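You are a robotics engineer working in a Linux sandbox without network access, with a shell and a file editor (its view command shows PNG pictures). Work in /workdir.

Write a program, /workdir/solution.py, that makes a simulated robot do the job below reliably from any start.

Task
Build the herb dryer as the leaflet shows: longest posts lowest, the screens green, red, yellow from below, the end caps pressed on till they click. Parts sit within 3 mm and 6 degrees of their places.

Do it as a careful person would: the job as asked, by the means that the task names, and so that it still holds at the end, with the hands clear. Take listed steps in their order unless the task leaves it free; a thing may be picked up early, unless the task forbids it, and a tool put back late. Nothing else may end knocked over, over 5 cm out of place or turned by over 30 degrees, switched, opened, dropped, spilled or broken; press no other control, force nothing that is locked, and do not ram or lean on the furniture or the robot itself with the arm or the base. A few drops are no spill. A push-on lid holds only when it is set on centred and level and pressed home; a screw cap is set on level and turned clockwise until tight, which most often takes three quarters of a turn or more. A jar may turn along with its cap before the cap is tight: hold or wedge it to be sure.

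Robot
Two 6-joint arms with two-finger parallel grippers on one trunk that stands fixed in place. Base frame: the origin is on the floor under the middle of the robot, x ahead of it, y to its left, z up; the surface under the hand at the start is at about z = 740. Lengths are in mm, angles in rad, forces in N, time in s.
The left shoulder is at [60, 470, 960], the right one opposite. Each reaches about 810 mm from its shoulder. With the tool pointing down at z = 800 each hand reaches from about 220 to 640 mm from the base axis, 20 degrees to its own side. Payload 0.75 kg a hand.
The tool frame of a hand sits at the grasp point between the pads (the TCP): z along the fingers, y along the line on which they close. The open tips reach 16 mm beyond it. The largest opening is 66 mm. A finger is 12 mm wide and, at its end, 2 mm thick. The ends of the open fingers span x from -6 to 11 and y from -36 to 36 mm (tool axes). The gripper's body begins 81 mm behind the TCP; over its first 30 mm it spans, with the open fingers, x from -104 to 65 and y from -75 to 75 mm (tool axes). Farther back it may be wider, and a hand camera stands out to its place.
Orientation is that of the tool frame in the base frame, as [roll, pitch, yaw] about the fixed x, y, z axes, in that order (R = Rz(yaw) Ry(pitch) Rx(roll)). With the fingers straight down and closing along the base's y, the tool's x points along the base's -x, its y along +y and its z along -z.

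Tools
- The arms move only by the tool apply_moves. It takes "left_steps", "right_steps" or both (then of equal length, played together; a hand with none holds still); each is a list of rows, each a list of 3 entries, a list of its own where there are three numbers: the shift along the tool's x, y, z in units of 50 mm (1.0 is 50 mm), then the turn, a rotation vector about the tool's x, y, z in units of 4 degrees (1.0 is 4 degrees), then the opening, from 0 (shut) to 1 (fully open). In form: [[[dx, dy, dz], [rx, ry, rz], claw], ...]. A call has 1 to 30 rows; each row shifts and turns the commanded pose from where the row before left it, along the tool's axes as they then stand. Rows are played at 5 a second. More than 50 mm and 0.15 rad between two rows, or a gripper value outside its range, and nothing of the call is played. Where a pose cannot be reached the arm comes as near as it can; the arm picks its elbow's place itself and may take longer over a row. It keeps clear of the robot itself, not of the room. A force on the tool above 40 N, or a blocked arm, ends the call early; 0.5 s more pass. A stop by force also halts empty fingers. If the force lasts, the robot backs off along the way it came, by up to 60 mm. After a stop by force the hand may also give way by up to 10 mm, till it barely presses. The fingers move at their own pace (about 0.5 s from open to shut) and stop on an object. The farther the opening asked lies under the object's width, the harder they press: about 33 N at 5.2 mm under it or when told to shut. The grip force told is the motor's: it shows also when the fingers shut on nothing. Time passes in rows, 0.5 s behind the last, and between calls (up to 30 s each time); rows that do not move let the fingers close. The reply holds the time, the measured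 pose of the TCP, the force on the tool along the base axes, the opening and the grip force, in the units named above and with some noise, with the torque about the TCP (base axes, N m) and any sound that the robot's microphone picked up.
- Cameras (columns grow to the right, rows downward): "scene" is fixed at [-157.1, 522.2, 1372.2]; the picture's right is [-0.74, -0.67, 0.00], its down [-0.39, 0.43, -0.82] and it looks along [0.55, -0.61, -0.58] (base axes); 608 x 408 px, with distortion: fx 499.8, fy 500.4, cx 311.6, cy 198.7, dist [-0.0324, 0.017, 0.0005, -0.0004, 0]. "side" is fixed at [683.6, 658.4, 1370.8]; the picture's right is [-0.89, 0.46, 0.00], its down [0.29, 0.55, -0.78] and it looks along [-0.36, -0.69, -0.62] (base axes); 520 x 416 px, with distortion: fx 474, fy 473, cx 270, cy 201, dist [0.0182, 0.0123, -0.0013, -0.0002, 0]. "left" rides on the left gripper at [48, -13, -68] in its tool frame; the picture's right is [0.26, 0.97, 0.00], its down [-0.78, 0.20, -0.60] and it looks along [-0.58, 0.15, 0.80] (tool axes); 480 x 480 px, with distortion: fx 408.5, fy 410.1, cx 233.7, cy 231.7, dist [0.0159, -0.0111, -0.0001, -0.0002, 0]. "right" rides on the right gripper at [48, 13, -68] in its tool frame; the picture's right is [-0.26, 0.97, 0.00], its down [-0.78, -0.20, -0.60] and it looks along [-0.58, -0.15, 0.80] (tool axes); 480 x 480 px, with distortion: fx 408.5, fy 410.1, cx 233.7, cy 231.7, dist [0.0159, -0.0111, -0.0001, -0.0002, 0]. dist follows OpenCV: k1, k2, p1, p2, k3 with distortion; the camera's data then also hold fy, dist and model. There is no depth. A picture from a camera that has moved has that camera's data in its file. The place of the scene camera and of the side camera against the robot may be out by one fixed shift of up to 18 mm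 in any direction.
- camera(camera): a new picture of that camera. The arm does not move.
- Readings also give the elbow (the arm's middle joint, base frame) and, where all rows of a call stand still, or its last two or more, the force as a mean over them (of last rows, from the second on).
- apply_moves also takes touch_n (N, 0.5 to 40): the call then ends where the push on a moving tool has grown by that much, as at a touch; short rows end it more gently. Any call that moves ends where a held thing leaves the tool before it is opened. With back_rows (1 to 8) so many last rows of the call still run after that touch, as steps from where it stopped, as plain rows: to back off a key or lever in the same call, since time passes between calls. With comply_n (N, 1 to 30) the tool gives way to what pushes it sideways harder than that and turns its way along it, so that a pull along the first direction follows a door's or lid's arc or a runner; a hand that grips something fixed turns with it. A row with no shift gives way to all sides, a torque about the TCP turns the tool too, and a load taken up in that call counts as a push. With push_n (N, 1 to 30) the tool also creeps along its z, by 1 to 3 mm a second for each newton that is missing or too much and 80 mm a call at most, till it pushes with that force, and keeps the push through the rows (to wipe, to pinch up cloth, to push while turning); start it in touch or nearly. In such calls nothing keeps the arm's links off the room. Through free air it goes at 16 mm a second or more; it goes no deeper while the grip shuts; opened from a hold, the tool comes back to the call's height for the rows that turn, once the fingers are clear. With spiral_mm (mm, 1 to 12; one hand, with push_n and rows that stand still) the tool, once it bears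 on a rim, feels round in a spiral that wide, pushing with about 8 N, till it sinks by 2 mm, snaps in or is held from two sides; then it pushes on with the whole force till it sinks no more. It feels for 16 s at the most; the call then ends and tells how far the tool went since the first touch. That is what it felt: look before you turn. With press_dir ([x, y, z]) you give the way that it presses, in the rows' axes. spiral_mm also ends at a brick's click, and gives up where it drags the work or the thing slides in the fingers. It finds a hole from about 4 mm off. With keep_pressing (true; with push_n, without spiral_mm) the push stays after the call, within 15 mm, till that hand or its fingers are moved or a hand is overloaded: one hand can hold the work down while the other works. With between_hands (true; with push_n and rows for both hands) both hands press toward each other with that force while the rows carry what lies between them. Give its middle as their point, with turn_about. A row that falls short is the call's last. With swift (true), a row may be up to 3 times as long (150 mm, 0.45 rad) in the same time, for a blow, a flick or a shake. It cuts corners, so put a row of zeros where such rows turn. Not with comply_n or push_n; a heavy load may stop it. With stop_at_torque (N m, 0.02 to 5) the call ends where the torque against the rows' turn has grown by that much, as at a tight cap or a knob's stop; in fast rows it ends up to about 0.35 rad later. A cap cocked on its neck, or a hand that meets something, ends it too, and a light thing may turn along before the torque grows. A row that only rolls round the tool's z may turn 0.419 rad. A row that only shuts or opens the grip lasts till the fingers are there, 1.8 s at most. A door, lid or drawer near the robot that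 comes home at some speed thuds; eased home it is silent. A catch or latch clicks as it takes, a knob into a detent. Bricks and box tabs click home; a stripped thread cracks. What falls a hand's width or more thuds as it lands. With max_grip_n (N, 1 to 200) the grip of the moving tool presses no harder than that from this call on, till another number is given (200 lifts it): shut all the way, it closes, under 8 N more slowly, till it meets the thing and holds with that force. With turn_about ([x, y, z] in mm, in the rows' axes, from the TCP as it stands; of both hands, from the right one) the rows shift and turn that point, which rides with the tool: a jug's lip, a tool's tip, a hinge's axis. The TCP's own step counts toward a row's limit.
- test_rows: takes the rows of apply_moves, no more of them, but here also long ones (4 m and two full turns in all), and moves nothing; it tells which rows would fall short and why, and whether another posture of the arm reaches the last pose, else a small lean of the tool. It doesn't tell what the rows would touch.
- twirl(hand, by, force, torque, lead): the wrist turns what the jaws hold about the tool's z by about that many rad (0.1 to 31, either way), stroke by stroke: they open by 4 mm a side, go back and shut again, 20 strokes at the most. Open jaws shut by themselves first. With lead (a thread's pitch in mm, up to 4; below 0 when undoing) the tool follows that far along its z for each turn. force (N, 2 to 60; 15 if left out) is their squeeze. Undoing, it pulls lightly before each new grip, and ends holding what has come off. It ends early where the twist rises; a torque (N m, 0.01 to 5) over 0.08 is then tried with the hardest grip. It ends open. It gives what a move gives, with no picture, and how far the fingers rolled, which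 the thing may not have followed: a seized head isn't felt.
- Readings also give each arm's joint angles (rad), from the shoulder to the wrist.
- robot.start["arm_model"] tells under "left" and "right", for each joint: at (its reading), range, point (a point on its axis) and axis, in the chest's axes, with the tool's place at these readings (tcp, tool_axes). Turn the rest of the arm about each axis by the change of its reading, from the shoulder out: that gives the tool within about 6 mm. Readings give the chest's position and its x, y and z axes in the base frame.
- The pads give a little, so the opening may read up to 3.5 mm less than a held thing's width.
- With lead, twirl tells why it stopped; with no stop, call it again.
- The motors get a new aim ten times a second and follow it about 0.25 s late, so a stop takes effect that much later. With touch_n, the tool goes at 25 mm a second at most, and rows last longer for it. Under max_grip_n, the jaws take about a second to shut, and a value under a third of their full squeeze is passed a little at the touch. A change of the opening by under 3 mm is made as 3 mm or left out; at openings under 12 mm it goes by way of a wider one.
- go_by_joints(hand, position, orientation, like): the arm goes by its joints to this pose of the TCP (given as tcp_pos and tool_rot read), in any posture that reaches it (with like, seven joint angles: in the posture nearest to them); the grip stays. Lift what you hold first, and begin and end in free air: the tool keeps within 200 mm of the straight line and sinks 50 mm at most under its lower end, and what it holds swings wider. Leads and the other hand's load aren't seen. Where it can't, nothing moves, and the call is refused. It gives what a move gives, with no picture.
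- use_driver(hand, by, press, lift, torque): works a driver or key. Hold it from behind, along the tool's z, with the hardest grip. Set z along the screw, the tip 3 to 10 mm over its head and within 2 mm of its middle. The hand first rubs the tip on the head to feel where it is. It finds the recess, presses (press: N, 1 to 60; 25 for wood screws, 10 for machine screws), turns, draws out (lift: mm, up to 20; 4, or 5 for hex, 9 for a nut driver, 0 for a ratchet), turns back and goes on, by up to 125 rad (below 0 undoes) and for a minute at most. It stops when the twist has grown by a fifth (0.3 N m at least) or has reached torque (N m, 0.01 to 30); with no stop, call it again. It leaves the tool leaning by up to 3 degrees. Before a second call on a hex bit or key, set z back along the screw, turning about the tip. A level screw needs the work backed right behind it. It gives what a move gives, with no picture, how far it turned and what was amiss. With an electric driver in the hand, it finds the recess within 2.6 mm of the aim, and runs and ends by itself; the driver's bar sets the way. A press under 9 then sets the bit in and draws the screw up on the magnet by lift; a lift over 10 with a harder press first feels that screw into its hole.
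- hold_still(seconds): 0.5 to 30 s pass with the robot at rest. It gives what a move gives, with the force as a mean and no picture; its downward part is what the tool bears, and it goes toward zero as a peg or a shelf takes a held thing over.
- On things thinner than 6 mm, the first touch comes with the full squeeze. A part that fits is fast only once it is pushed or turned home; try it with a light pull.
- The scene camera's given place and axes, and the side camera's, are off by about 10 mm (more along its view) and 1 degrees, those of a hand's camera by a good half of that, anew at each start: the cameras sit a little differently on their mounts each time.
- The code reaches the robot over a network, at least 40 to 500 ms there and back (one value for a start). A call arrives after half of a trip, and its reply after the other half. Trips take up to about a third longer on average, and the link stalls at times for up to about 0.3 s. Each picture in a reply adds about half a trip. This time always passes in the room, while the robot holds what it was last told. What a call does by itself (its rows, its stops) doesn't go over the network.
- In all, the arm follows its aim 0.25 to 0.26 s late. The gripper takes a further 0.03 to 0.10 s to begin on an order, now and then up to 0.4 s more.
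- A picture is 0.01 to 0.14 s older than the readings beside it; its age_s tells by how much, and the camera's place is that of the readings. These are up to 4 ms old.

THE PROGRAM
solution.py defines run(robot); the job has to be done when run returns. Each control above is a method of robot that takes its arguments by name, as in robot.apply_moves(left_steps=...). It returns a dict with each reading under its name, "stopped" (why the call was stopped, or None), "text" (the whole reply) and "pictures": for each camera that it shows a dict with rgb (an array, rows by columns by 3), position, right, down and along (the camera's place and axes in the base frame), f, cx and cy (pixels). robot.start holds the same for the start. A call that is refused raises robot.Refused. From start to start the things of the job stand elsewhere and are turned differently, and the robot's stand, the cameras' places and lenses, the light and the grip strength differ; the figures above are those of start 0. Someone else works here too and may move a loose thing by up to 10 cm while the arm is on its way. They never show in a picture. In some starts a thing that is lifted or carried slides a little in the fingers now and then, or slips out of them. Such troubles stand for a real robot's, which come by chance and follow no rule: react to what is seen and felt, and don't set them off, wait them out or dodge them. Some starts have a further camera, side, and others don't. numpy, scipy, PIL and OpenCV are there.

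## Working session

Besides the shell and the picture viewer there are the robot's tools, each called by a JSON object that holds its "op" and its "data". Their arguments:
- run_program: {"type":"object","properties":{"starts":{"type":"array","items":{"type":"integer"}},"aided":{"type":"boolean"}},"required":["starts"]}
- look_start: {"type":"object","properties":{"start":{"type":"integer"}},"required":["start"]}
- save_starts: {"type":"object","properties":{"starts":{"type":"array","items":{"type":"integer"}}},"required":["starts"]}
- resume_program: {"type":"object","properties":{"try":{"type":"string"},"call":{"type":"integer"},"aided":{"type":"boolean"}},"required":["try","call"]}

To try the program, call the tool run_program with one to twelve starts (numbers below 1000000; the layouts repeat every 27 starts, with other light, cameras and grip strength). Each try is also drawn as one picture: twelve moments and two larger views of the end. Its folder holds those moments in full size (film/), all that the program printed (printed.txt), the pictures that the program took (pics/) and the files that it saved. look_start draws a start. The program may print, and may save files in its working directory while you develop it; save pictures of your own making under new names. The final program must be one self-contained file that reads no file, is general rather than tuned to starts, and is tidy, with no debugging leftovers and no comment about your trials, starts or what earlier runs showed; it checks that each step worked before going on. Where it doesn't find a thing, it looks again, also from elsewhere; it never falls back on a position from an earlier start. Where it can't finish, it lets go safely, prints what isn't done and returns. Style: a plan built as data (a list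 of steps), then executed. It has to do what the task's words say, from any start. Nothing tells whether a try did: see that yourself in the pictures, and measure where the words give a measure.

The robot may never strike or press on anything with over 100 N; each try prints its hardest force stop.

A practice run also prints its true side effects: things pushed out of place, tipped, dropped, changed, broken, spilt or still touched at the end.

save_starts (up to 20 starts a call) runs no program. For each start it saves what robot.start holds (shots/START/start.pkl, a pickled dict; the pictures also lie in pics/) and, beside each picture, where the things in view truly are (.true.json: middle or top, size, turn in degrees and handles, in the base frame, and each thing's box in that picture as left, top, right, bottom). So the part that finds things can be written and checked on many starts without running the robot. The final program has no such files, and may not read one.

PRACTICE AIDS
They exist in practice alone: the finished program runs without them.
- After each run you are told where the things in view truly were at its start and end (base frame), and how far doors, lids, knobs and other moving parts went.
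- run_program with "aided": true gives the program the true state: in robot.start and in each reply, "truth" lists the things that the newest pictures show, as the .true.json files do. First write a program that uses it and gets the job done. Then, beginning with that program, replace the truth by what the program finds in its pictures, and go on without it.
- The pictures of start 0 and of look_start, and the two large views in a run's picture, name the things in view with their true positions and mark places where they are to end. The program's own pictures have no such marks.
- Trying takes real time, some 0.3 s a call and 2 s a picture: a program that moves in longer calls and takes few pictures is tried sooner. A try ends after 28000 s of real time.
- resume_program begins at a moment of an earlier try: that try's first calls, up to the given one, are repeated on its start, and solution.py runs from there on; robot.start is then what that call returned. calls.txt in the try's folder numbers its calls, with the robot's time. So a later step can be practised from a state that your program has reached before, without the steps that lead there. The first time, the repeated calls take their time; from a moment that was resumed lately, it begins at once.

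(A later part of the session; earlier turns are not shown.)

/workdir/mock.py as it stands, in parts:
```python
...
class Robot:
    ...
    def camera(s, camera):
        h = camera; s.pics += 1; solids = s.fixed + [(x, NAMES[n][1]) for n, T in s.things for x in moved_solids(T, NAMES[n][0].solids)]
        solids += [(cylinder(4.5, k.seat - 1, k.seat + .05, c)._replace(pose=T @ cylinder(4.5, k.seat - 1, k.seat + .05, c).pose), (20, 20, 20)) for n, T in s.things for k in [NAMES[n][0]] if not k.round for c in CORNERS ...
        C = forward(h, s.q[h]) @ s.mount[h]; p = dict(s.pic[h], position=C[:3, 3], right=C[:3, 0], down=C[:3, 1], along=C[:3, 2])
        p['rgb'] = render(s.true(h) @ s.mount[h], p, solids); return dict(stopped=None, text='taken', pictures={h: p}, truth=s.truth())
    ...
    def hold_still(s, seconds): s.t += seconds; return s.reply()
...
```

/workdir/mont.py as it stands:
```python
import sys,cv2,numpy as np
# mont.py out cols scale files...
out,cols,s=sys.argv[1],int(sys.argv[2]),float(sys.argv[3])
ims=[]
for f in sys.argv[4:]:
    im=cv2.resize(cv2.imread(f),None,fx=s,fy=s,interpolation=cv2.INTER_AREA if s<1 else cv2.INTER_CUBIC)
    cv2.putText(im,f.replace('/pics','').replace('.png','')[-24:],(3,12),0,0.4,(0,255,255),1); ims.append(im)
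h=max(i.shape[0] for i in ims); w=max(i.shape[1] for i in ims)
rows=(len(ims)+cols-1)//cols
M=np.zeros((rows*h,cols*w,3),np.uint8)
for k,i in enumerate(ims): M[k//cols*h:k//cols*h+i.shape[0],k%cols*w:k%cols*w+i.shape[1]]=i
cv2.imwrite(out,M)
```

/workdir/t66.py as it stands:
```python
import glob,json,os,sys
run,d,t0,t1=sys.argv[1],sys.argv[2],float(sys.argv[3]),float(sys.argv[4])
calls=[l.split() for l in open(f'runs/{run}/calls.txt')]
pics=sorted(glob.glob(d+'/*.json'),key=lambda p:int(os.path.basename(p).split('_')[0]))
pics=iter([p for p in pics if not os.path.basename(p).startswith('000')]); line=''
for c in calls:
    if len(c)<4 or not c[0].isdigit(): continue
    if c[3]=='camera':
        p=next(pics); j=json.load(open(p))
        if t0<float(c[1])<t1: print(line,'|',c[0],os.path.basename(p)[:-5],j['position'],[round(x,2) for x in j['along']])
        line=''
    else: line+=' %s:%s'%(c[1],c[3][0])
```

```bash
cd /workdir; cat mod/h_choose.py mod/i_job.py
```

```text
# ---------------------------------------------------------------- choosing hand, part and grasp

Move = namedtuple("Move", "cost hand part grasp pick place pose")
Reach = namedtuple("Reach", "cost q")
AWKWARD, RELAY_COST = 14.0, 25.0
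SKEWS = (0.2, -0.2, 0.35, -0.35, 0.5, -0.5, 0.65, -0.65)


def cheapest(moves):
    return min(moves, key=lambda move: move.cost, default=Move(np.inf, *[None] * 6))


def shortlist(options, count):
    """For each hand that has any, its best grasps with their costs."""
    lists = []
    for hand, grasps, reach in options:
        best = np.argsort(reach.cost + grasps.cost)[:min(count, np.isfinite(reach.cost).sum())]
        lists += [(hand, chosen(grasps, best), chosen(reach, best))] if len(best) else []
    return lists


class Chooser:
    """Weighs the ways to bring a part somewhere; with `whim` above zero it also takes less obvious ones.
    `goals` holds for each kind the places on the dryer that are still empty, in their order."""

    def __init__(self, hands, site, goals, rng, whim):
        self.hands, self.site, self.goals, self.rng, self.whim = hands, site, goals, rng, whim

    def reach(self, hand, part, pose, grasps, solids=None):
        solids = (solids or self.site.solids(part)) + moved_solids(pose, part.kind.solids)
        return Reach(*stations(hand, part.kind, pose, grasps, solids))

    def picks(self, part, solids=None, skew=0):
        """For each hand, what its grasps of the part cost where it is now, with the fingers askew by this angle."""
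        grasps, solids = part.kind.grasps(lies(part.kind, part.pose)), (solids or self.site.solids(part)) + part.solids
        if skew:
            grasps = grasps._replace(opening=grasps.opening + 20 * abs(skew), cost=grasps.cost + 2 + 6 * abs(skew))
        pose = part.swivelled(skew)
        return [(hand, grasps, Reach(*stations(hand, part.kind, pose, grasps, solids))) for hand in self.hands]

    def threading(self, kind, goal, lying):
        """For each hand, what it costs to set a part on the goal in each grasp."""
        grasps, options = kind.grasps(lying), []
        usable, solids = np.isfinite(grasps.threading), self.site.solids() + moved_solids(goal, kind.solids)
        for hand in self.hands:
            cost, q = grasps.threading.astype(float), np.zeros((len(usable), 6))
            more, q[usable] = stations(hand, kind, goal, chosen(grasps, usable), solids, kind.pin + 22)
            cost[usable] += more
            options.append((hand, grasps, Reach(cost, q)))
        return options

    def move(self, hand, part, grasps, picks, places, pose):
        cost = (picks.cost + places.cost + grasps.cost + 0.3 * distance(picks.q, places.q)
                + self.whim * self.rng.random(len(picks.q)))
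        best = cost.argmin()
        return Move(cost[best], hand, part, chosen(grasps, best), picks.q[best], places.q[best], pose)

    def later_solids(self, part):
        """What will stand round a part when its turn has come."""
        plate, earlier = self.site.dryer[0].pose, list(self.goals)[:list(self.goals).index(part.kind)]
        tower = box((*-Frame.half, -1), (*Frame.half, self.goals[part.kind][0][2, 3] - PLATE_TOP))
        used_up = [other for other in self.site.loose if other.kind in earlier]
        return self.site.solids(part, *used_up) + moved_solids(plate, [tower])

    def next_move(self, kind):
        """The move to the first goal that leaves the best parts for the other goals, or one that prepares for it."""
        parts = [part for part in self.site.loose if part.kind is kind]
        if not parts:
            raise Trouble("no %s is to be seen" % kind.name)
        parts = list(filter(self.site.is_on_dryer, parts)) or parts
        picks, moves = [self.picks(part) for part in parts], []
        for goal in self.goals[kind][:len(parts)]:
            places = {lying: self.threading(kind, goal, lying) for lying in {lies(kind, part.pose) for part in parts}}
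            moves.append([cheapest(self.move(hand, part, grasps, pick, place, goal)
                                   for (hand, grasps, pick), (*_, place) in zip(options, places[lies(kind, part.pose)]))
                          for part, options in zip(parts, picks)])
        costs = np.minimum([[move.cost for move in row] for row in moves], RELAY_COST)
        costs[0] = 1.1 * costs[0] + [100 * (not within_reach(options)) for options in picks]
        best = linear_sum_assignment(costs)[1][0]
        move = moves[0][best]
        if not within_reach(picks[best]):
            move = self.make_way(parts[best])
        elif move.cost > AWKWARD:
            move = cheapest([move._replace(cost=move.cost + 4), self.relay(parts[best]), self.askew(parts[best])])
        if np.isinf(move.cost):
            raise Trouble("no hand can bring the %s to its place" % kind.name)
        return move

    def relay(self, part, away_from=None, skew=0):
        """The move that sets a part down where it can be gripped anew and taken to its goal, at the cost of both."""
        kind, goal, later = part.kind, self.goals[part.kind][0], self.later_solids(part)
        count = 12 if kind.round else 1000
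        firsts = shortlist(self.picks(part, skew=skew), count)
        seconds = {lying: shortlist(self.threading(kind, goal, lying), count) for lying in {False, kind.round}}
        away_from, best = away_from or part, cheapest([])
        for tight, pose in self.site.free_poses(part)[:400]:
            if distance(pose[:3, 3], away_from.pose[:3, 3]) < (40 if away_from is part else 130):
                continue
            first = cheapest(self.move(hand, part, grasps, pick, self.reach(hand, part, pose, grasps), pose)
                             for hand, grasps, pick in firsts)
            if tight + first.cost + 6 < best.cost:
                second = cheapest(
                    self.move(hand, part, grasps, self.reach(hand, part, pose, grasps, later), place, goal)
                    for hand, grasps, place in seconds[lies(kind, pose)])
                total = tight + first.cost + min(second.cost, RELAY_COST + 10 * lies(kind, pose))
                best = cheapest([best, first._replace(cost=total)])
        LOG_('relay', best.cost)
        return best

    def make_way(self, part):
        """The move that clears away a neighbour which keeps the hands from a part, or else takes the part askew."""
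        others = sorted((other for other in self.site.loose if other is not part),
                        key=lambda other: distance(other.middle, part.middle))
        for group in [[other] for other in others[:4]] + [others[:2], others[:3]]:
            if within_reach(self.picks(part, self.site.solids(part, *group))):
                move = self.relay(group[0], part)
                if np.isfinite(move.cost):
                    return move
        return self.askew(part)

    def askew(self, part):
        """The relay of a lying part with the fingers askew to it, where that grips it better than a straight grasp."""
        if not lies(part.kind, part.pose):
            return cheapest([])
        skew = min((0, *SKEWS), key=lambda skew: min((reach.cost + grasps.cost).min()
                                                     for _, grasps, reach in self.picks(part, skew=skew)))
        return self.relay(part, skew=skew) if skew else cheapest([])

    def fetch(self):
        """The move that brings in a part to which the growing dryer would bar the way, if there is one."""
        for part in self.site.loose:
            if part.kind.round and not within_reach(self.picks(part, self.later_solids(part))):
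                move = self.relay(part)
                if np.isfinite(move.cost):
                    return move
        return None

    def put_down(self, hand):
        """The move that sets the held part down again; if the fingers would meet the mat first, from just over it."""
        part, grasps = hand.part, grasp_table([hand.grasp._replace(pose=inv(hand.held))])
        free = self.site.free_poses(part)[:400]
        for over in (0, 5, 12):
            poses = [(tight + 3 * lies(part.kind, pose), shifted(pose, over * UP)) for tight, pose in free]
            move = cheapest(self.move(hand, part, grasps, Reach(cost, hand.q[None]),
                                      Reach(*stations(hand, part.kind, pose, grasps, self.site.solids())), pose)
                            for cost, pose in poses)
            if np.isfinite(move.cost):
                return move
        raise Trouble("there is no room for the %s" % part.kind.name)

    def press(self, cap):
        """The hand and the posture that press a cap best."""
        grasps = CAP.presses()
        options = [(hand, self.reach(hand, cap, cap.pose, grasps)) for hand in self.hands]
        move = cheapest(self.move(hand, cap, grasps, reach, reach, cap.pose) for hand, reach in options)
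        if np.isinf(move.cost):
            raise Trouble("no hand reaches the top of an end cap")
        return move


def within_reach(options):
    return any(np.isfinite(reach.cost).any() for _, _, reach in options)


# ---------------------------------------------------------------- the job

Step = namedtuple("Step", "action kind at", defaults=(None, None))
SURVEY = Step("survey")
LOOKOUTS = [(480, 0), (480, -180), (480, 180), (620, 0), (340, 0)]


def make_plan():
    """The steps in the leaflet's order; `at` is from the middle of the plate's top."""
    steps = [Step("find_plate"), Step("calibrate"), SURVEY, Step("gather")]
    corners, level = CORNERS[:, :2], 0.0
    for post_kind, screen in ((LONG, GREEN), (MEDIUM, RED), (SHORT, YELLOW)):
        steps += [Step("fit", post_kind, (*corner, level)) for corner in corners]
        steps.append(Step("fit", screen, (0, 0, level + post_kind.seat)))
        level += post_kind.seat + screen.seat
    steps.append(Step("fit", COVER, (0, 0, level)))
    for corner in corners:
        at = (*corner, level + COVER.seat)
        steps += [Step("fit", CAP, at), Step("press", CAP, at)]
    return steps + [Step("inspect")]


def describe(step):
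    return step.action.replace("_", " ") + (" " + step.kind.name if step.kind else "")


class Job:
    """Carries out the steps and knows which of them are done."""

    def __init__(self, robot, steps):
        self.steps, self.finished, self.failures = steps, set(), dict.fromkeys(steps, 0)
        self.site, self.rng = Site(), np.random.default_rng(1)
        self.hands = left, right = [Hand(robot, hand, self.site) for hand in SIDE]
        left.other, right.other = right, left

    def place_of(self, step):
        return self.site.dryer[0].pose @ frame(p=step.at)

    def part_at(self, step):
        return next((part for part in self.site.dryer[1:]
                     if part.kind is step.kind and distance(part.pose[:3, 3], self.place_of(step)[:3, 3]) < 5), None)

    def done(self, step):
        if step.kind is None:
            return step in self.finished
        part = self.part_at(step)
        return part is not None and (step.action != "press" or part.clicked)

    def do(self, step):
        getattr(self, step.action)(step)
        self.finished.add(step)

    def chooser(self, step):
        goals = {}
        for other in self.steps:
            if other.action == "fit" and not self.done(other):
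                goals.setdefault(other.kind, []).append(self.place_of(other))
        return Chooser(self.hands, self.site, goals, self.rng, 1.5 * self.failures[step])

    def visit(self, hand, postures):
        """Pictures from those of the postures to which there is a way."""
        hand.other.park()
        hand.grip(FULL_OPENING)
        for q in postures:
            try:
                hand.travel(q)
            except NoWay:
                continue
            yield hand.eye.look()

    def visit_all(self, options):
        """Pictures from postures of either hand."""
        options, views = sorted(options, key=lambda option: option[1][0]), []
        for hand in self.hands:
            postures = [q for owner, q in options if owner is hand]
            views += self.visit(hand, postures) if postures else []
        return views

    def overlook(self, hand, postures):
        """The highest and plainest of the postures."""
        cost = np.abs(postures[:, 3]) + np.abs(postures[:, 5]) - hand.pose(postures)[:, 2, 3] / 200
        return postures[np.argsort(cost + 0.5 * sum(self.failures.values()) * self.rng.random(len(cost)))[:1]]

    def find_plate(self, step):
        """Looks for the base plate. Its first sighting, set level, is the datum for both arms."""
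        for spot, hand in product(LOOKOUTS, self.hands):
            for view in self.visit(hand, self.overlook(hand, hand.vantages(np.r_[spot, PLATE_TOP], (330, 400)))):
                found = find_plate(view)
                if found is not None:
                    seen = view.pose @ found
                    level = rot(np.cross(seen[:3, 2], UP))
                    x, y, _ = view.pose[:3, 3] + level @ (seen - view.pose)[:3, 3]
                    self.site.dryer = [Part(PLATE, frame(turn(2, rotvec(level @ seen[:3, :3])[2]), (x, y, PLATE_TOP)))]
                    self.site.keep_out = [box((x + 190, -900, 0), (1500, 900, 950))]
                    LOG_('plate', hand.hand, spot, x, y, np.degrees(rotvec(self.site.dryer[0].pose[:3, :3])))
                    return
        raise Trouble("the base plate is not to be seen")

    def calibrate(self, step):
        """Each hand looks at the plate from postures that differ as much as possible."""
        plate, scale = self.site.dryer[0].pose, np.array([3, 2, 2, 1, 1, 1])
        for hand in self.hands:
            hand.other.park()
            options = hand.vantages(plate[:3, 3], (190, 260, 330))
            postures, eye = list(self.overlook(hand, options)), hand.eye
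            while 0 < len(postures) < 14:
                postures.append(options[distance(options[:, None] * scale, postures * scale).min(1).argmax()])
            for view in self.visit(hand, postures):
                if len(eye.of_fingers) < 3:
                    eye.sight_fingers(view)
                if eye.sight_plate(view, plate) and len(eye.of_plate) >= 8:
                    eye.drop_outliers()
                    if len(eye.of_plate) >= 8:
                        break
            eye.drop_outliers()
            if len(eye.of_plate) < 5 or not eye.of_fingers:
                raise Trouble("the %s camera does not see the plate and its fingers well enough" % hand.hand)
        self.site.deck = moved_solids(frame(p=np.mean([hand.base for hand in self.hands], axis=0)), DECK)

    def tour(self, count=12):
        """Pictures that between them show every spot of the mat and round it, most spots several times."""
        plate = self.site.dryer[0].pose
        points = apply(plate, np.c_[grid((240, 40), (440, 40)), np.zeros(13 * 23)])
        top = max(map(top_of, solids_of(self.site.dryer)))
        tower = moved_solids(plate, [box((-50, -75, 1), (50, 75, top - PLATE_TOP))])
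        options, gains = [], []
        for hand, target in product(self.hands, apply(plate, np.c_[grid((120, 120), (340, 170)), np.zeros(15)])):
            for q in hand.vantages(target, (330, 400))[self.rng.integers(7)::7]:
                camera = hand.pose(q) @ hand.eye.mount
                away = camera[:3, 3] - points
                options.append((hand, q))
                gains.append(hand.eye.would_show(camera, points, tower) * np.clip((650 - distance(away)) / 300, 0, 1)
                             * (unit(away)[:, 2] > 0.5))
        gains, shown, taken = np.array(gains), np.zeros(len(points)), []
        for _ in range(count):
            best = (gains @ 0.4 ** shown).argmax()
            taken.append(options[best])
            shown, gains[best] = shown + gains[best], 0
        return self.visit_all(taken)

    def close_looks(self, target, size, count):
        """Pictures of a thing of this size from near by, from ways that differ as much as they can."""
        ranges = size / 2 + np.array([190, 230, 280, 340])
        options = [(hand, q) for hand in self.hands for q in hand.vantages(target, ranges)]
        cameras = np.array([(hand.pose(q) @ hand.eye.mount)[:3, 3] for hand, q in options]).reshape(-1, 3)
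        blockers = [solid for solid in self.site.blockers() if gap_to(solid, target[None])[0] > 15]
        ways = unit(cameras - target)
        costs = (distance(cameras, target) / 80 + 5 * np.abs(ways[:, 2] - 0.8) + 10 * hidden(target, cameras, blockers)
                 + 0.3 * posture_cost(np.array([q for _, q in options]).reshape(-1, 6)) + self.rng.random(len(options)))
        taken = []
        for _ in options[:count]:
            best = costs.argmin()
            taken.append(options[best])
            costs += 4 * np.maximum(1 - distance(ways, ways[best]) / 0.7, 0)
        return self.visit_all(taken)

    def clear_hands(self, step=SURVEY):
        """Frees both hands of whatever they hold or touch, and parks them."""
        for hand in self.hands:
            hand.order("hold_still", seconds=0.5)
            if hand.part and hand.width < hand.grasp.width - 6:
                self.site.loose.append(hand.part)
                hand.part = None
            if not hand.part and hand.width > hand.opening + 4:
                hand.grip(min(hand.width + 12, FULL_OPENING))
            if hand.gaps(hand.q[None], self.site.solids())[0] < 10:
                hand.rise()
        for hand in sorted(self.hands, key=lambda hand: hand.part is not None):
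            if hand.part:
                move = self.chooser(step).put_down(hand)
                hand.set_down(move.pose, move.place)
            hand.park()

    def dryer_looks(self):
        top = max(map(top_of, solids_of(self.site.dryer)))
        return self.close_looks(np.r_[self.site.dryer[0].pose[:2, 3], top - 10], 200, 3)

    def look_into(self, guesses, least):
        for guess in filter(self.site.is_new, guesses):
            LOG_('guess', guess.kind.name, guess.middle, guess.pose[:3, 2])
            self.site.verify(self.close_looks(guess.middle, 60 if guess.kind.round else 200, 2), guess, least)

    def survey(self, step):
        """Takes stock: where the mat, the dryer and the loose parts are, and where there is room. While a part is
        missing it looks again, and then also accepts a fainter outline."""
        site = self.site
        self.clear_hands()
        site.unsure, suspects = True, []
        for attempt, least in enumerate((0.56, 0.53, 0.5)):
            views = self.tour() + (self.dryer_looks() if site.dryer[1:] else [])
            if site.mat:
                site.find_table(views)
            else:
                site.find_mat(views)
            if not attempt:
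                suspects = site.check_dryer(views) + site.check_loose(views)
            self.look_into(site.find_standing(views) + suspects, least)
            self.look_into(site.guess(views), least)
            if not any(map(site.missing, KINDS)):
                break
        site.find_room(views)
        site.unsure = False

    def take(self, move):
        hand, part = move.hand, move.part
        LOG_('==', part.kind.name, hand.hand, 'cost', move.cost, part.middle, 'up', part.pose[:3, 2], 'to', move.pose[:3, 3], move.pose[:3, 2], 'tilt %.0f' % np.degrees(np.arccos(-move.grasp.pose[2, 2])), move.grasp.pose[:3, 3], move.grasp.opening, move.pick, move.place)
        hand.other.park()
        hand.cap = part if part.kind is CAP else None
        hand.pick(part, move.grasp, move.pick)

    def gather(self, step):
        """Brings in the parts that could not be reached later on."""
        for _ in self.site.loose[:4]:
            move = self.chooser(step).fetch()
            if move is None:
                return
            self.take(move)
            move.hand.set_down(move.pose, move.place)

    def fit(self, step):
        """Sets a part on its pins and looks at the result; or makes a move that has to come before that."""
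        move = self.chooser(step).next_move(step.kind)
        hand, part = move.hand, move.part
        self.take(move)
        if not np.allclose(move.pose, self.place_of(step)):
            hand.set_down(move.pose, move.place)
            return
        hand.seat(move.pose, move.place)
        hand.leave(self.site.dryer, move.pose)
        view, gripper = (hand.eye.look(), []) if part.kind.round else (hand.other.eye.look(), hand.body()[-3:])
        if self.site.is_astray(part, locate, view, gripper):
            raise Trouble("the %s does not sit in its place" % part.kind.name)

    def press(self, step):
        """Presses a cap home till it clicks."""
        move = self.chooser(step).press(self.part_at(step))
        LOG_('== press', move.hand.hand, move.cost, 'tilt %.0f' % np.degrees(np.arccos(-move.grasp.pose[2, 2])), move.pick)
        move.hand.other.park()
        move.hand.cap = move.part
        move.hand.press(move.part, move.pick)

    def inspect(self, step):
        """Looks over the finished dryer."""
        views = self.dryer_looks()
        self.site.check_dryer(views)
        if any(self.site.is_astray(part, locate_in, views) for part in self.site.bearing()):
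            raise Trouble("the cover or an end cap does not show in its place")

    def stand_back(self):
        """Leaves both hands empty and clear of the work, whatever has happened."""
        for last_resort in (False, False, True, True):
            try:
                for hand in self.hands:
                    if last_resort and hand.part:
                        hand.abandon()
                self.clear_hands()
                return
            except Exception as trouble:
                print("standing back:", trouble)
                LOG_('TROUBLE', traceback.format_exc())


def execute(job, patience=14):
    """Does the first step that is not done, until none is left; after any trouble it takes stock first."""
    for _ in range(4 * len(job.steps)):
        step = next((step for step in job.steps if not job.done(step)), None)
        if step is None or job.failures[step] >= 5 or sum(job.failures.values()) >= patience:
            return
        try:
            job.do(step)
        except Exception as trouble:
            print("%s: %s" % (describe(step), trouble))
            LOG_('TROUBLE', trouble if isinstance(trouble, Trouble) else traceback.format_exc())
            job.failures[step] += 1
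            job.finished.discard(SURVEY)
```

```bash
cd /workdir; P=keep/pics159; python mont.py v/m.png 4 1 $P/379_right.png $P/386_right.png $P/391_right.png $P/400_right.png $P/405_right.png $P/411_right.png $P/426_left.png $P/473_right.png; python t66.py 042_start159 keep/pics159 820 905 | cut -c1-200; python mont.py v/m2.png 4 1 runs/042_start154/pics/{904_left,909_right,912_right}.png runs/042_start155/pics/{892_left,897_right,900_right}.png
```

```text
 803.7:a 805.1:a 807.0:a 808.3:h 809.6:h 810.8:h 812.2:a 814.2:a 815.3:a 819.0:a 820.8:a 824.8:a 826.3:h | 380 426_left [230.5, -6.8, 1081.3] [0.44, 0.11, -0.89]
 829.4:a 830.9:h | 383 429_left [320.0, 176.5, 1070.2] [0.52, 0.04, -0.85]
 833.7:a 835.1:h | 386 432_left [233.1, 239.3, 1081.4] [0.43, -0.14, -0.89]
 839.1:a 840.6:h | 389 435_left [302.1, 308.9, 1082.1] [0.13, -0.41, -0.9]
 843.6:a 845.0:h | 392 438_left [499.1, 334.2, 1071.6] [-0.1, -0.49, -0.86]
 849.2:a 850.6:a 854.4:a 855.9:h | 397 443_right [533.7, -646.2, 1053.6] [0.19, 0.63, -0.76]
 858.5:a 860.0:h | 400 447_right [470.1, -617.5, 1067.1] [0.02, 0.56, -0.83]
 864.2:a 865.7:h | 403 450_right [211.5, -425.9, 1070.6] [0.49, -0.09, -0.87]
 869.4:a 870.8:h | 406 453_right [498.0, -384.9, 1080.1] [0.3, 0.37, -0.88]
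 877.0:a 878.5:h | 409 456_right [440.9, -176.6, 1059.8] [-0.33, -0.46, -0.82]
 883.5:a 884.9:h | 412 459_right [205.6, -270.8, 1072.4] [0.47, -0.04, -0.88]
 887.9:a 889.4:h | 415 462_right [212.0, -88.3, 1075.1] [0.45, -0.1, -0.89]
 891.0:a 895.6:a 897.1:h | 419 466_right [503.6, -283.5, 1150.2] [-0.22, 0.62, -0.76]
 901.6:a 903.1:h | 422 469_right [294.1, -224.5, 1129.8] [0.64, 0.35, -0.69]
```

View /workdir/v/m.png

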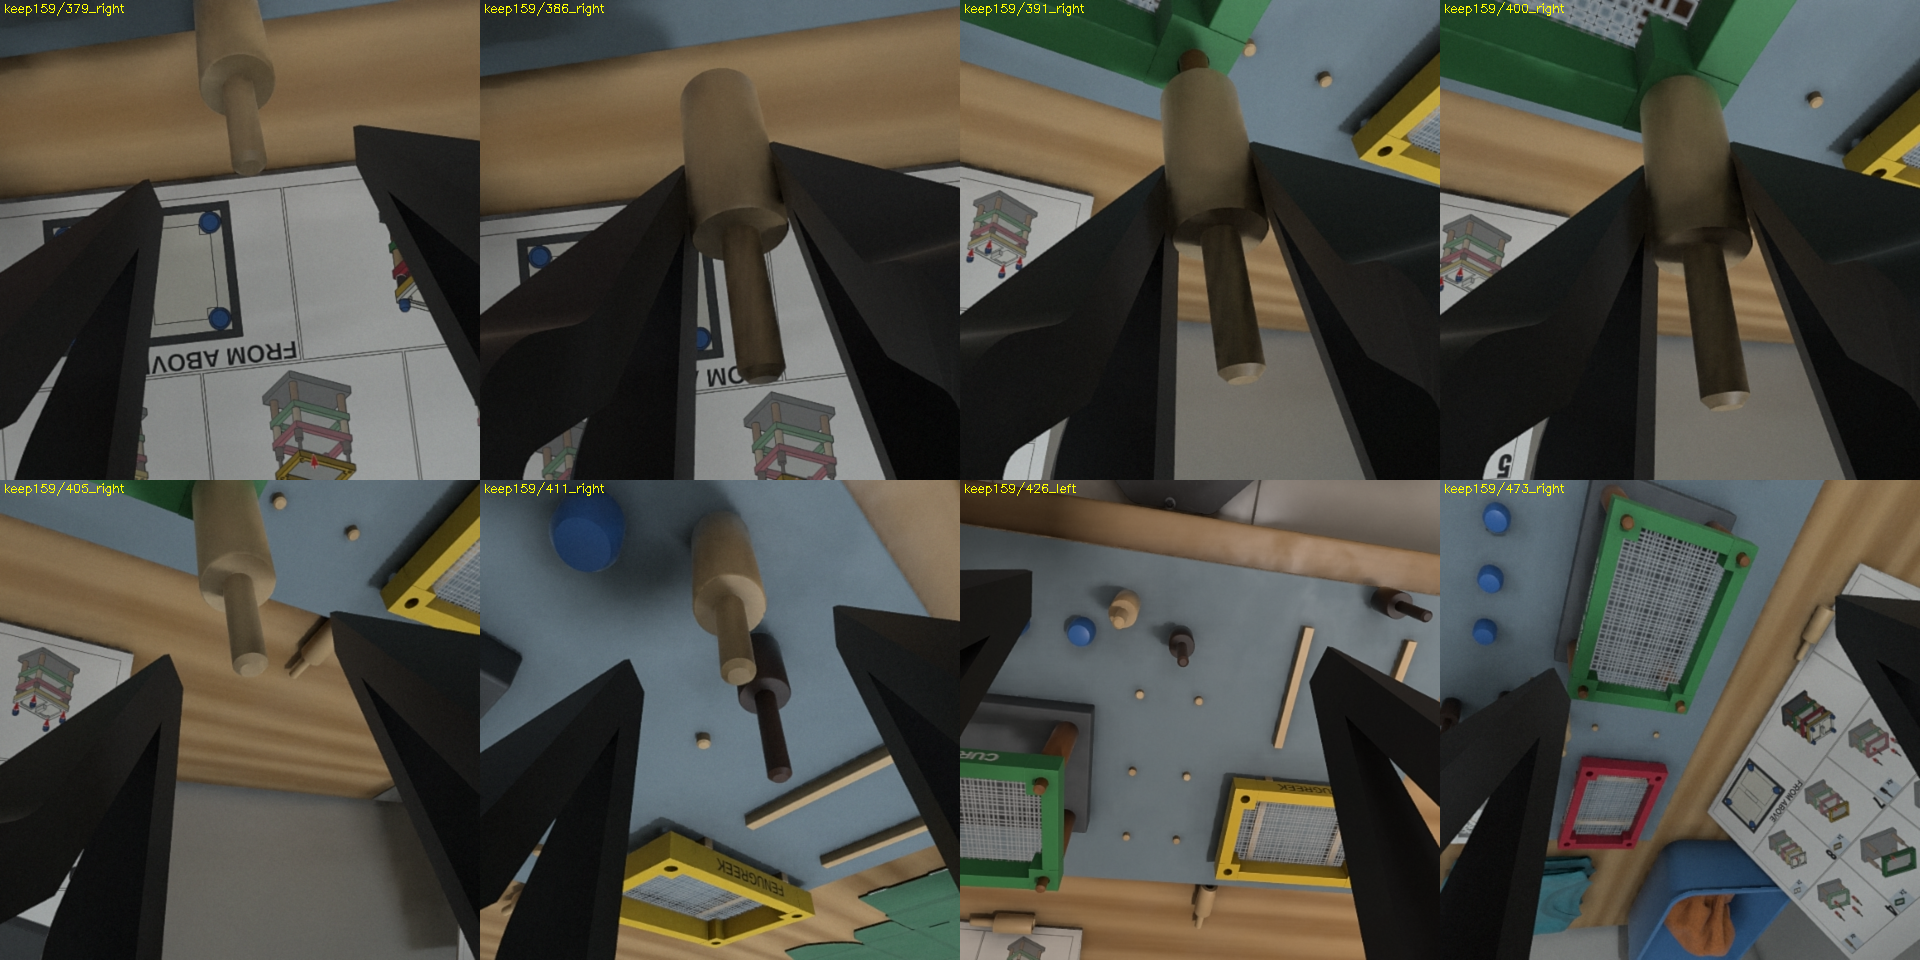

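View /workdir/v/m2.png

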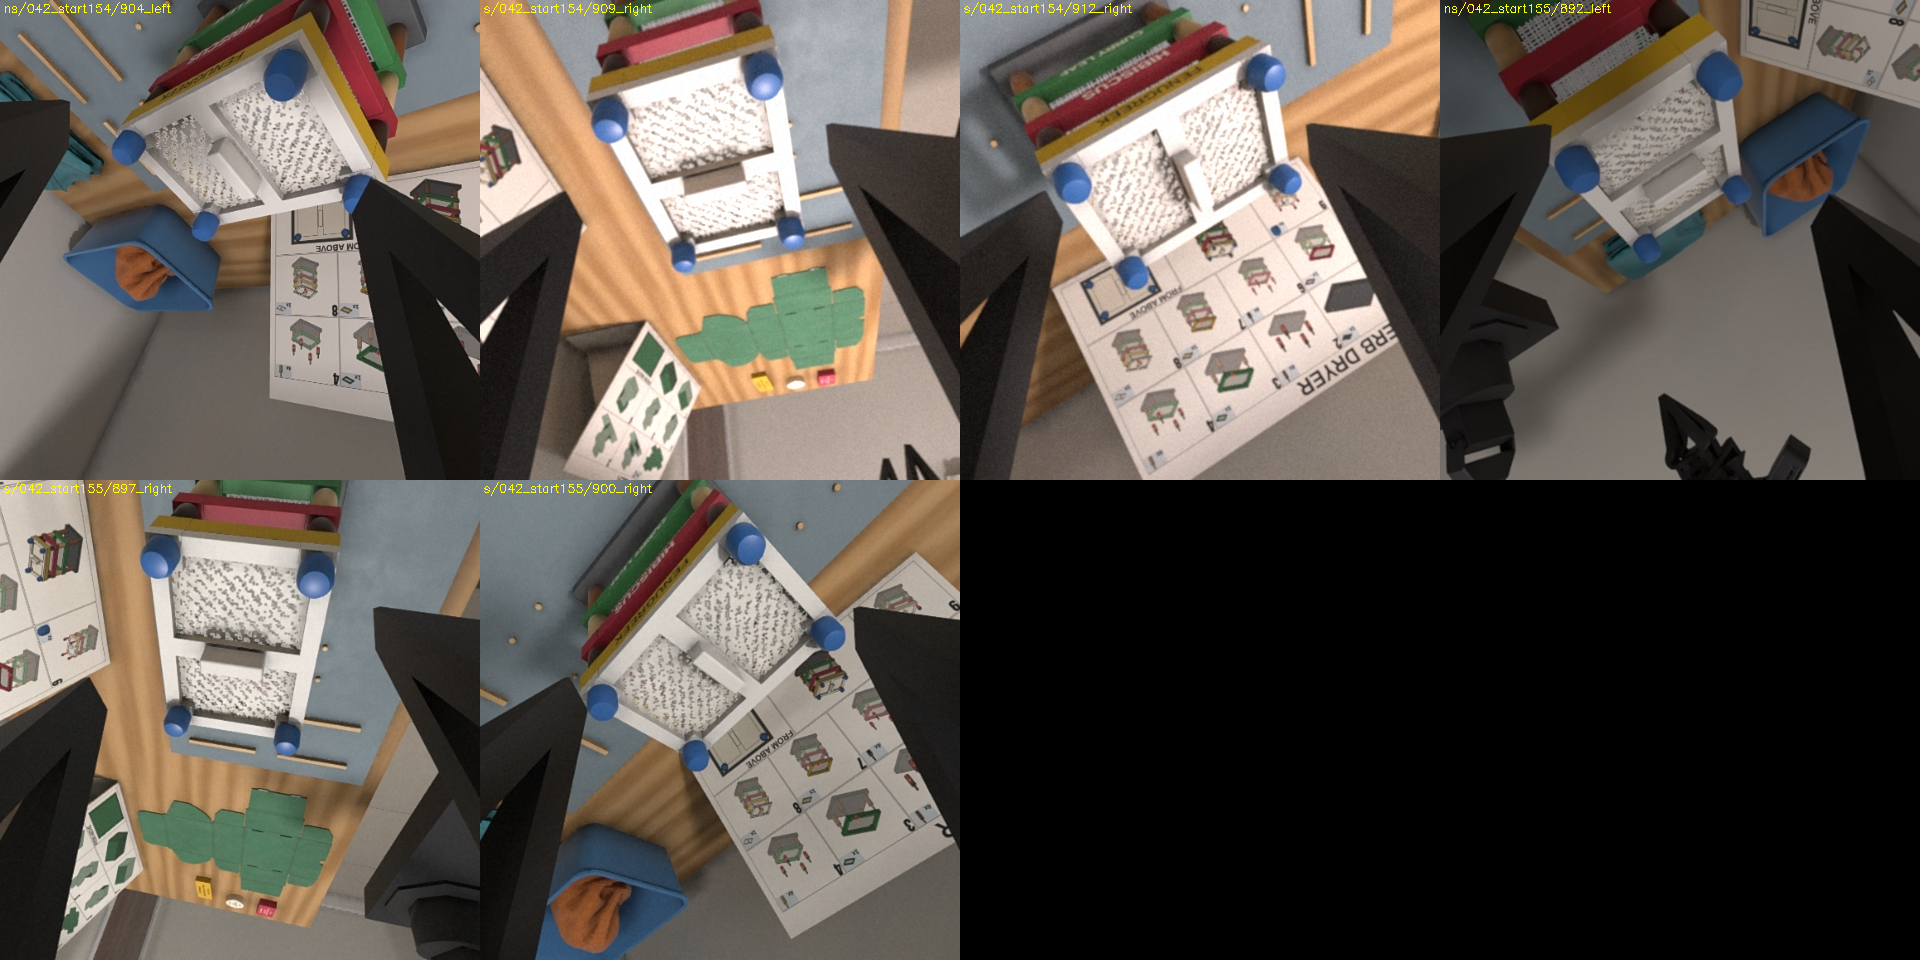

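```bash
cd /workdir; sed -n 358,376p runs/042_start159/calls.txt; head -3 runs/042_start159/calls.txt; cat mod/c_arm.py
cat > solution.py <<'E'
def show(robot, tag):
    r = robot.camera(camera="scene")
    print(tag, r["time"], "R", r["right_tcp_pos"], "elbow", r["right_elbow"], "L", r["left_tcp_pos"], "w", r["right_grip_width"])
    for t in r["truth"]:
        if "medium" in str(t.get("name", t)):
            print("   ", {k: v for k, v in t.items() if k in ("name", "middle", "top", "turn")})


def run(robot):
    show(robot, "resumed")
    r = robot.hold_still(seconds=3)
    print([l for l in r["text"].splitlines() if "heard" in l])
    show(robot, "later")
E
```

```text
358 772.7 s apply_moves
359 774.1 s hold_still
360 774.4 s camera
361 795.2 s apply_moves
362 798.0 s apply_moves
363 798.9 s apply_moves
364 800.2 s apply_moves
365 801.7 s hold_still
366 801.9 s camera
367 803.7 s apply_moves
368 805.1 s apply_moves
369 807.0 s apply_moves
370 808.3 s hold_still
371 809.6 s hold_still
372 810.8 s hold_still
373 812.2 s apply_moves
374 814.2 s apply_moves
375 815.3 s apply_moves
376 819.0 s apply_moves
1 1.2 s go_by_joints
2 3.3 s apply_moves
3 4.5 s apply_moves


# ---------------------------------------------------------------- one arm

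FULL_OPENING = 66.0
LAG = np.array([[-2, 7, -3, -3, -1, -3], [3, 50, 13, 3, 6, 3]]) / 1000     # reading less aim: rising, falling
FINE = np.array([0.5, 0.5, 0.7, 2, 1.5, 3]) / 1000                         # joint errors not worth a move
DOUBT = np.array([[1, 2, 3, 2, 3, 3], [1.5, 6, 5, 3, 3.5, 3]]) / 1000      # scatter of a step: onward, reversed
STIFFNESS = np.array([43, 265, 227, 10.4, 37, 10.4]) * 1000                # of the joints, in N mm per rad
SUBSETS = np.array(list(product((0, 1), repeat=6))[1:])
SHOULDER_END = 1.19     # this near the end of its range, the shoulder may stall
USABLE_HIGH = np.where(np.arange(6) == 1, SHOULDER_END, JOINT_HIGH)


class Trouble(Exception):
    """A step did not go as planned."""


class NoWay(Trouble):
    """The arm cannot get to a posture."""


class Arm:
    """Moves one arm along joint paths, making up for its friction and for the errors of its readings."""

    def __init__(self, robot, hand):
        self.robot, self.hand, self.other, self.cap = robot, hand, None, None
        self.offsets, self.base = np.zeros(6), np.zeros(3)
        self.lag, self.way = LAG.copy(), np.zeros(6)
        self.opening = FULL_OPENING
        self.note(robot.start)
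        self.aim, self.aim_known = self.q, False

    def note(self, reply):
        """Takes the joint angles that agree best with the readings of the joints and of the tool."""
        hand, weights = self.hand, np.array([300, 300, 300, 10, 10, 10])
        reading = frame(Rotation.from_euler("xyz", reply[hand + "_tool_rot"]).as_matrix(), reply[hand + "_tcp_pos"])
        q = np.delete(reply[hand + "_joint angles"], 2) * READING_SIGNS[hand]
        A = np.vstack([weights[:, None] * jacobian(hand, q), 100 * np.eye(6)])
        error = np.r_[weights * motion(forward(hand, q), reading), np.zeros(6)]
        self.q = q + np.linalg.lstsq(A, error, rcond=None)[0]
        self.width, self.force = reply[hand + "_grip_width"], np.array(reply[hand + "_contact_force"])

    def order(self, control, **arguments):
        reply = getattr(self.robot, control)(**arguments)
        self.note(reply)
        self.other.note(reply)
        heard, short = str(reply.get("heard")), "out of reach" in reply["text"]
        if self.cap and "snap" in heard:
            self.cap.clicked = True
        if reply["stopped"] or short:
            self.aim, self.aim_known = self.q, False
        if reply["stopped"]:
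            raise Trouble("the %s arm was stopped: %s" % (self.hand, reply["stopped"]))
        if "thud" in heard:
            raise Trouble("something fell")
        if short:
            raise NoWay("the %s arm fell short" % self.hand)

    def pose(self, q=None):
        """Where the tool truly is at these readings."""
        return shifted(forward(self.hand, (self.q if q is None else q) + self.offsets), self.base)

    def solve(self, T, bend):
        """The readings at which the tool is truly at T."""
        return inverse(self.hand, shifted(T, -self.base), bend) - self.offsets

    def solve_near(self, T, q=None):
        near = (self.q if q is None else q) + self.offsets
        return nearest_inverse(self.hand, shifted(T, -self.base), near) - self.offsets

    def lags(self, q):
        """Reading less aim, rising and falling; the shoulder's grows with the reach."""
        reach = distance(links(self.hand, q)[1][:2], SHOULDER[self.hand][:2]) - 450
        return self.lag + np.outer([1.5e-5, 1e-4], [0, reach, 0, 0, 0, 0])

    def aims_for(self, path):
        """Aims that lead the joints through the path, and which joints move."""
        at, aim, moved, aims = self.q, self.aim, np.zeros(6, bool), []
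        for q in path:
            moves = np.abs(q - at) > FINE
            self.way, moved = np.where(moves, np.sign(q - at), self.way), moved | moves
            lag = np.where(self.way > 0, *self.lags(q))
            if not aims and len(path) > 1:
                aims.append(np.where(moves, at - lag, aim))
            aim, at = np.where(moves, q - lag, aim), np.where(moves, q, at)
            aims.append(aim)
        return list(np.clip(aims, JOINT_LOW + 0.005, JOINT_HIGH - 0.005)), moved

    def learn_lag(self, moved):
        surprise = self.q - self.aim - self.lags(self.q)
        self.lag += 0.5 * np.clip(surprise, -0.02, 0.02) * (moved & (self.way == [[1], [-1]]))

    def play(self, aims, **options):
        """Sends rows that lead through the aims."""
        fine = [self.aim]
        for aim in aims:
            poses = forward(self.hand, np.linspace(fine[-1], aim, 11))
            speeds = 10 * distance(between(poses[:-1], poses[1:]).reshape(-1, 2, 3)) / [0.14, 46]
            count = int(max(speeds.max(), np.abs(aim - fine[-1]).max() / 0.2)) + 1
            fine += list(np.linspace(fine[-1], aim, count + 1)[1:])
        poses, claw = forward(self.hand, np.array(fine)), float(self.opening / FULL_OPENING)
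        rows = [[(step[3:] / 50).tolist(), (np.degrees(step[:3]) / 4).tolist(), claw]
                for step in between(poses[:-1], poses[1:])]
        for first in range(0, len(rows), 30):
            self.aim = fine[min(first + 30, len(rows))]
            self.order("apply_moves", **{self.hand + "_steps": rows[first:first + 30]}, **options)

    def follow(self, path, free=True):
        """Goes through the joint path; in free air it learns the lag from where the joints end."""
        aims, moved = self.aims_for(path)
        self.play(aims)
        if free:
            if distance(self.pose()[:3, 3], self.pose(path[-1])[:3, 3]) > 25 or np.abs(self.q - path[-1]).max() > 0.7:
                self.aim, self.aim_known = self.q, False
                raise Trouble("the %s arm is not where it was sent" % self.hand)
            self.learn_lag(moved)

    def line(self, T, step=20.0):
        """The joint path on which the tool goes straight to T; near the wrist's dead point its turn gives way."""
        start, weights = self.pose(), np.array([100, 100, 100, 1, 1, 1])
        change = motion(start, T)
        count = int(min(max(distance(change[3:]) / step, distance(change[:3]) / 0.06), 25)) + 1
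        path = [self.q]
        for part in np.arange(1, count + 1)[:, None] / count * change:
            goal, q = frame(rot(part[:3]) @ start[:3, :3], start[:3, 3] + part[3:]), path[-1]
            for _ in range(3):
                A = np.vstack([weights[:, None] * jacobian(self.hand, q + self.offsets), 5 * np.eye(6)])
                error = np.r_[weights * motion(self.pose(q), goal), 5 * (path[-1] - q)]
                q = q + lsq_linear(A, error, (JOINT_LOW - q, USABLE_HIGH - q), "bvls").x
            if distance(weights * motion(self.pose(q), goal)) > 6 or np.abs(q - path[-1]).max() > 0.5:
                raise Trouble("out of reach")
            path.append(q)
        return path[1:]

    def go(self, T, step=20.0, free=True):
        self.follow(self.line(T, step), free)

    def trim(self, held, goal, weights, free=True):
        """A small move of a pose that rides on the tool toward its goal, by the joints that follow best."""
        error = weights * motion(self.pose() @ held, goal)
        J = weights[:, None] * jacobian(self.hand, self.q + self.offsets, held)
        A = J * SUBSETS[:, None]
        moves = np.linalg.solve(A.transpose(0, 2, 1) @ A + 20 * np.eye(6), (error @ A)[..., None])[..., 0]
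        doubt = np.where(np.sign(moves) == self.way, *DOUBT) * SUBSETS * distance(J.T)
        costs = ((moves @ J.T - error) ** 2 + 0.5 * doubt ** 2).sum(1)
        costs[(moves > np.maximum(USABLE_HIGH - self.q, 0)).any(1)] = np.inf
        self.follow([self.q + moves[costs.argmin()]], free)

    def jump(self, q):
        """A short move by the joints. Unlike rows, it sets the aim itself and can cross the wrist's dead point."""
        self.way = np.sign(q - self.q)
        aim = q - np.where(self.way > 0, *self.lags(q))
        T = forward(self.hand, aim)
        try:
            self.order("go_by_joints", hand=self.hand, position=T[:3, 3].tolist(),
                       orientation=Rotation.from_matrix(T[:3, :3]).as_euler("xyz").tolist(),
                       like=np.insert(aim * READING_SIGNS[self.hand], 2, 0).tolist())
        except self.robot.Refused as refusal:
            raise NoWay("the %s arm finds no way: %s" % (self.hand, refusal))
        self.aim, self.aim_known = aim, True

    def swing(self, q, tries=3):
        """Goes straight through joint space in free air, easing in and out."""
        if not self.aim_known:
            self.jump(self.q + (q - self.q) * 0.3 / max(np.abs(q - self.q).max(), 0.3))
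        span = np.abs(q - self.q).max() + 1e-6
        marks = np.unique(np.clip([0.03, 0.09, span - 0.13, span - 0.06, span - 0.02, span], 1e-6, span))
        try:
            self.follow(list(self.q + np.outer(marks / span, q - self.q)))
        except NoWay:
            if tries == 1:
                raise
            self.swing(q, tries - 1)

    def bear_down(self, enough):
        """Pushes straight down ever harder until `enough()`, then eases off. The shoulder drives; the other joints
        get what the push asks of them and are brought back where they give."""
        q, (rising, falling), shoulder = self.q, self.lags(self.q), np.arange(6) == 1
        rest, give = q - (rising + falling) / 2, -jacobian(self.hand, q)[5] / STIFFNESS
        driven = np.where(shoulder, q - rising, rest)
        for force in np.arange(4, 43, 2.5):
            self.play([driven + force * give] * 2)
            driven = driven - (self.q - q) * ~shoulder
            strayed = motion(self.pose(q), self.pose())[3:]
            LOG_('  push', force, strayed, self.force, 1000 * (self.q - q), enough())
            if enough() or distance(self.force) > 34 or distance(strayed[:2]) > 5 or strayed[2] < -7:
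                break
        self.play(list(np.linspace(self.aim, rest, 4)[1:]))

    def grip(self, opening, **options):
        self.opening = opening
        self.play([self.aim] * 2, **options)
```

{"op": "resume_program", "data": {"try": "042_start159", "call": 366, "aided": true}}

```text
start 159: the program crashed; ended at 803 s after 1 calls; force stops 0; side effects: none; picture: runs/043_start159/film.png
truly, at the start (base frame, mm): long post middle [540.0, -12.0, 794.0], turned -90.0 degrees; long post middle [460.0, -320.0, 794.0], turned -90.0 degrees; long post middle [380.0, 40.0, 794.0], turned -90.0 degrees; long post middle [460.0, -268.0, 794.0], turned -90.0 degrees; green drying screen middle [360.0, 165.0, 769.0], turned -90.0 degrees; medium post middle [597.0, -333.0, 787.0], turned -94.0 degrees; medium post middle [305.0, -28.0, 787.0], turned 174.0 degrees; medium post middle [417.0, -308.0, 787.0], turned 154.0 degrees; medium post middle [641.0, 85.0, 750.0], turned 88.0 degrees; red drying screen middle [510.0, -445.0, 769.0], turned -90.0 degrees; short post middle [306.0, -314.0, 784.0], turned 132.0 degrees; short post middle [326.0, 17.0, 784.0], turned 52.0 degrees; short post middle [358.0, -296.0, 784.0], turned -106.0 degrees; short post middle [274.0, 176.0, 784.0], turned 6.0 degrees; yellow drying screen middle [510.0, 165.0, 769.0], turned -90.0 degrees; muslin cover middle [360.0, -445.0, 773.0], turned -90.0 degrees
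truly, at the end (base frame, mm): long post middle [506.0, -69.0, 814.0], turned -87.0 degrees; long post middle [414.0, -210.0, 814.0], turned -68.0 degrees; long post middle [414.0, -70.0, 814.0], turned -97.0 degrees; long post middle [507.0, -210.0, 814.0], turned -127.0 degrees; green drying screen middle [461.0, -140.0, 837.0], turned -90.0 degrees; medium post middle [506.0, -69.0, 881.0], turned -62.0 degrees; medium post middle [305.0, -28.0, 787.0], turned 173.0 degrees; medium post middle [417.0, -308.0, 787.0], turned 153.0 degrees; medium post middle [641.0, 85.0, 750.0], turned 88.0 degrees; red drying screen middle [510.0, -445.0, 769.0], turned -90.0 degrees; short post middle [306.0, -314.0, 784.0], turned 131.0 degrees; short post middle [326.0, 17.0, 784.0], turned 52.0 degrees; short post middle [358.0, -296.0, 784.0], turned -106.0 degrees; short post middle [274.0, 176.0, 784.0], turned 6.0 degrees; yellow drying screen middle [510.0, 165.0, 769.0], turned -90.0 degrees; muslin cover middle [360.0, -445.0, 773.0], turned -90.0 degrees
Traceback (most recent call last):
  File "solution.py", line 10, in run
    show(robot, "resumed")
    ~~~~^^^^^^^^^^^^^^^^^^
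  File "solution.py", line 3, in show
    print(tag, r["time"], "R", r["right_tcp_pos"], "elbow", r["right_elbow"], "L", r["left_tcp_pos"], "w", r["right_grip_width"])
               ~^^^^^^^^
KeyError: 'time'
```

```bash
cd /workdir; cat > solution.py <<'E'
def show(robot, tag):
    r = robot.camera(camera="scene")
    s = robot.hold_still(seconds=0.5)
    print(tag, s["time"], "R", s["right_tcp_pos"], "elbow", s["right_elbow"], "L", s["left_tcp_pos"], "w", s["right_grip_width"], s.get("heard"), r.get("heard"))
    print("   ", [t.get("middle") for t in r["truth"] if "medium" in str(t)])


def run(robot):
    print(robot.start.get("heard"), robot.start.get("right_contact_force"))
    for tag in "abc":
        show(robot, tag)
E
```

```text
(no output)
```

{"op": "resume_program", "data": {"try": "042_start159", "call": 368, "aided": true}}

```text
start 159: the program ran to its end; ended at 810 s after 6 calls; force stops 0; side effects: none; picture: runs/044_start159/film.png
truly, at the start (base frame, mm): long post middle [540.0, -12.0, 794.0], turned -90.0 degrees; long post middle [460.0, -320.0, 794.0], turned -90.0 degrees; long post middle [380.0, 40.0, 794.0], turned -90.0 degrees; long post middle [460.0, -268.0, 794.0], turned -90.0 degrees; green drying screen middle [360.0, 165.0, 769.0], turned -90.0 degrees; medium post middle [597.0, -333.0, 787.0], turned -94.0 degrees; medium post middle [305.0, -28.0, 787.0], turned 174.0 degrees; medium post middle [417.0, -308.0, 787.0], turned 154.0 degrees; medium post middle [641.0, 85.0, 750.0], turned 88.0 degrees; red drying screen middle [510.0, -445.0, 769.0], turned -90.0 degrees; short post middle [306.0, -314.0, 784.0], turned 132.0 degrees; short post middle [326.0, 17.0, 784.0], turned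 52.0 degrees; short post middle [358.0, -296.0, 784.0], turned -106.0 degrees; short post middle [274.0, 176.0, 784.0], turned 6.0 degrees; yellow drying screen middle [510.0, 165.0, 769.0], turned -90.0 degrees; muslin cover middle [360.0, -445.0, 773.0], turned -90.0 degrees
truly, at the end (base frame, mm): long post middle [506.0, -69.0, 814.0], turned -87.0 degrees; long post middle [414.0, -210.0, 814.0], turned -68.0 degrees; long post middle [414.0, -70.0, 814.0], turned -97.0 degrees; long post middle [507.0, -210.0, 814.0], turned -127.0 degrees; green drying screen middle [461.0, -140.0, 837.0], turned -90.0 degrees; medium post middle [506.0, -69.0, 881.0], turned -62.0 degrees; medium post middle [305.0, -28.0, 787.0], turned 173.0 degrees; medium post middle [417.0, -308.0, 787.0], turned 153.0 degrees; medium post middle [641.0, 85.0, 750.0], turned 88.0 degrees; red drying screen middle [510.0, -445.0, 769.0], turned -90.0 degrees; short post middle [306.0, -314.0, 784.0], turned 131.0 degrees; short post middle [326.0, 17.0, 784.0], turned 52.0 degrees; short post middle [358.0, -296.0, 784.0], turned -106.0 degrees; short post middle [274.0, 176.0, 784.0], turned 6.0 degrees; yellow drying screen middle [510.0, 165.0, 769.0], turned -90.0 degrees; muslin cover middle [360.0, -445.0, 773.0], turned -90.0 degrees
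None [0.5, 1.7, 2.5]
a 806.7 R [303.7, -24.1, 791.4] elbow [172.9, -271.9, 1164.1] L [324.6, 421.3, 1071.5] w 38.1 None None
    [None, None, None, None]
b 808.4 R [303.5, -24.3, 791.0] elbow [172.9, -271.9, 1164.1] L [324.6, 421.3, 1071.6] w 38.1 None None
    [None, None, None, None]
c 810.0 R [303.3, -24.3, 790.7] elbow [172.9, -271.9, 1164.1] L [324.6, 421.3, 1071.6] w 38.1 None None
    [None, None, None, None]
```

```bash
cd /workdir; sed -i 's/\[t.get("middle") for t in r\["truth"\] if "medium" in str(t)\]/[str(t)[:110] for t in r["truth"] if "medium" in str(t)]/' solution.py; cat solution.py | head -8
```

```text
def show(robot, tag):
    r = robot.camera(camera="scene")
    s = robot.hold_still(seconds=0.5)
    print(tag, s["time"], "R", s["right_tcp_pos"], "elbow", s["right_elbow"], "L", s["left_tcp_pos"], "w", s["right_grip_width"], s.get("heard"), r.get("heard"))
    print("   ", [str(t)[:110] for t in r["truth"] if "medium" in str(t)])


def run(robot):
```

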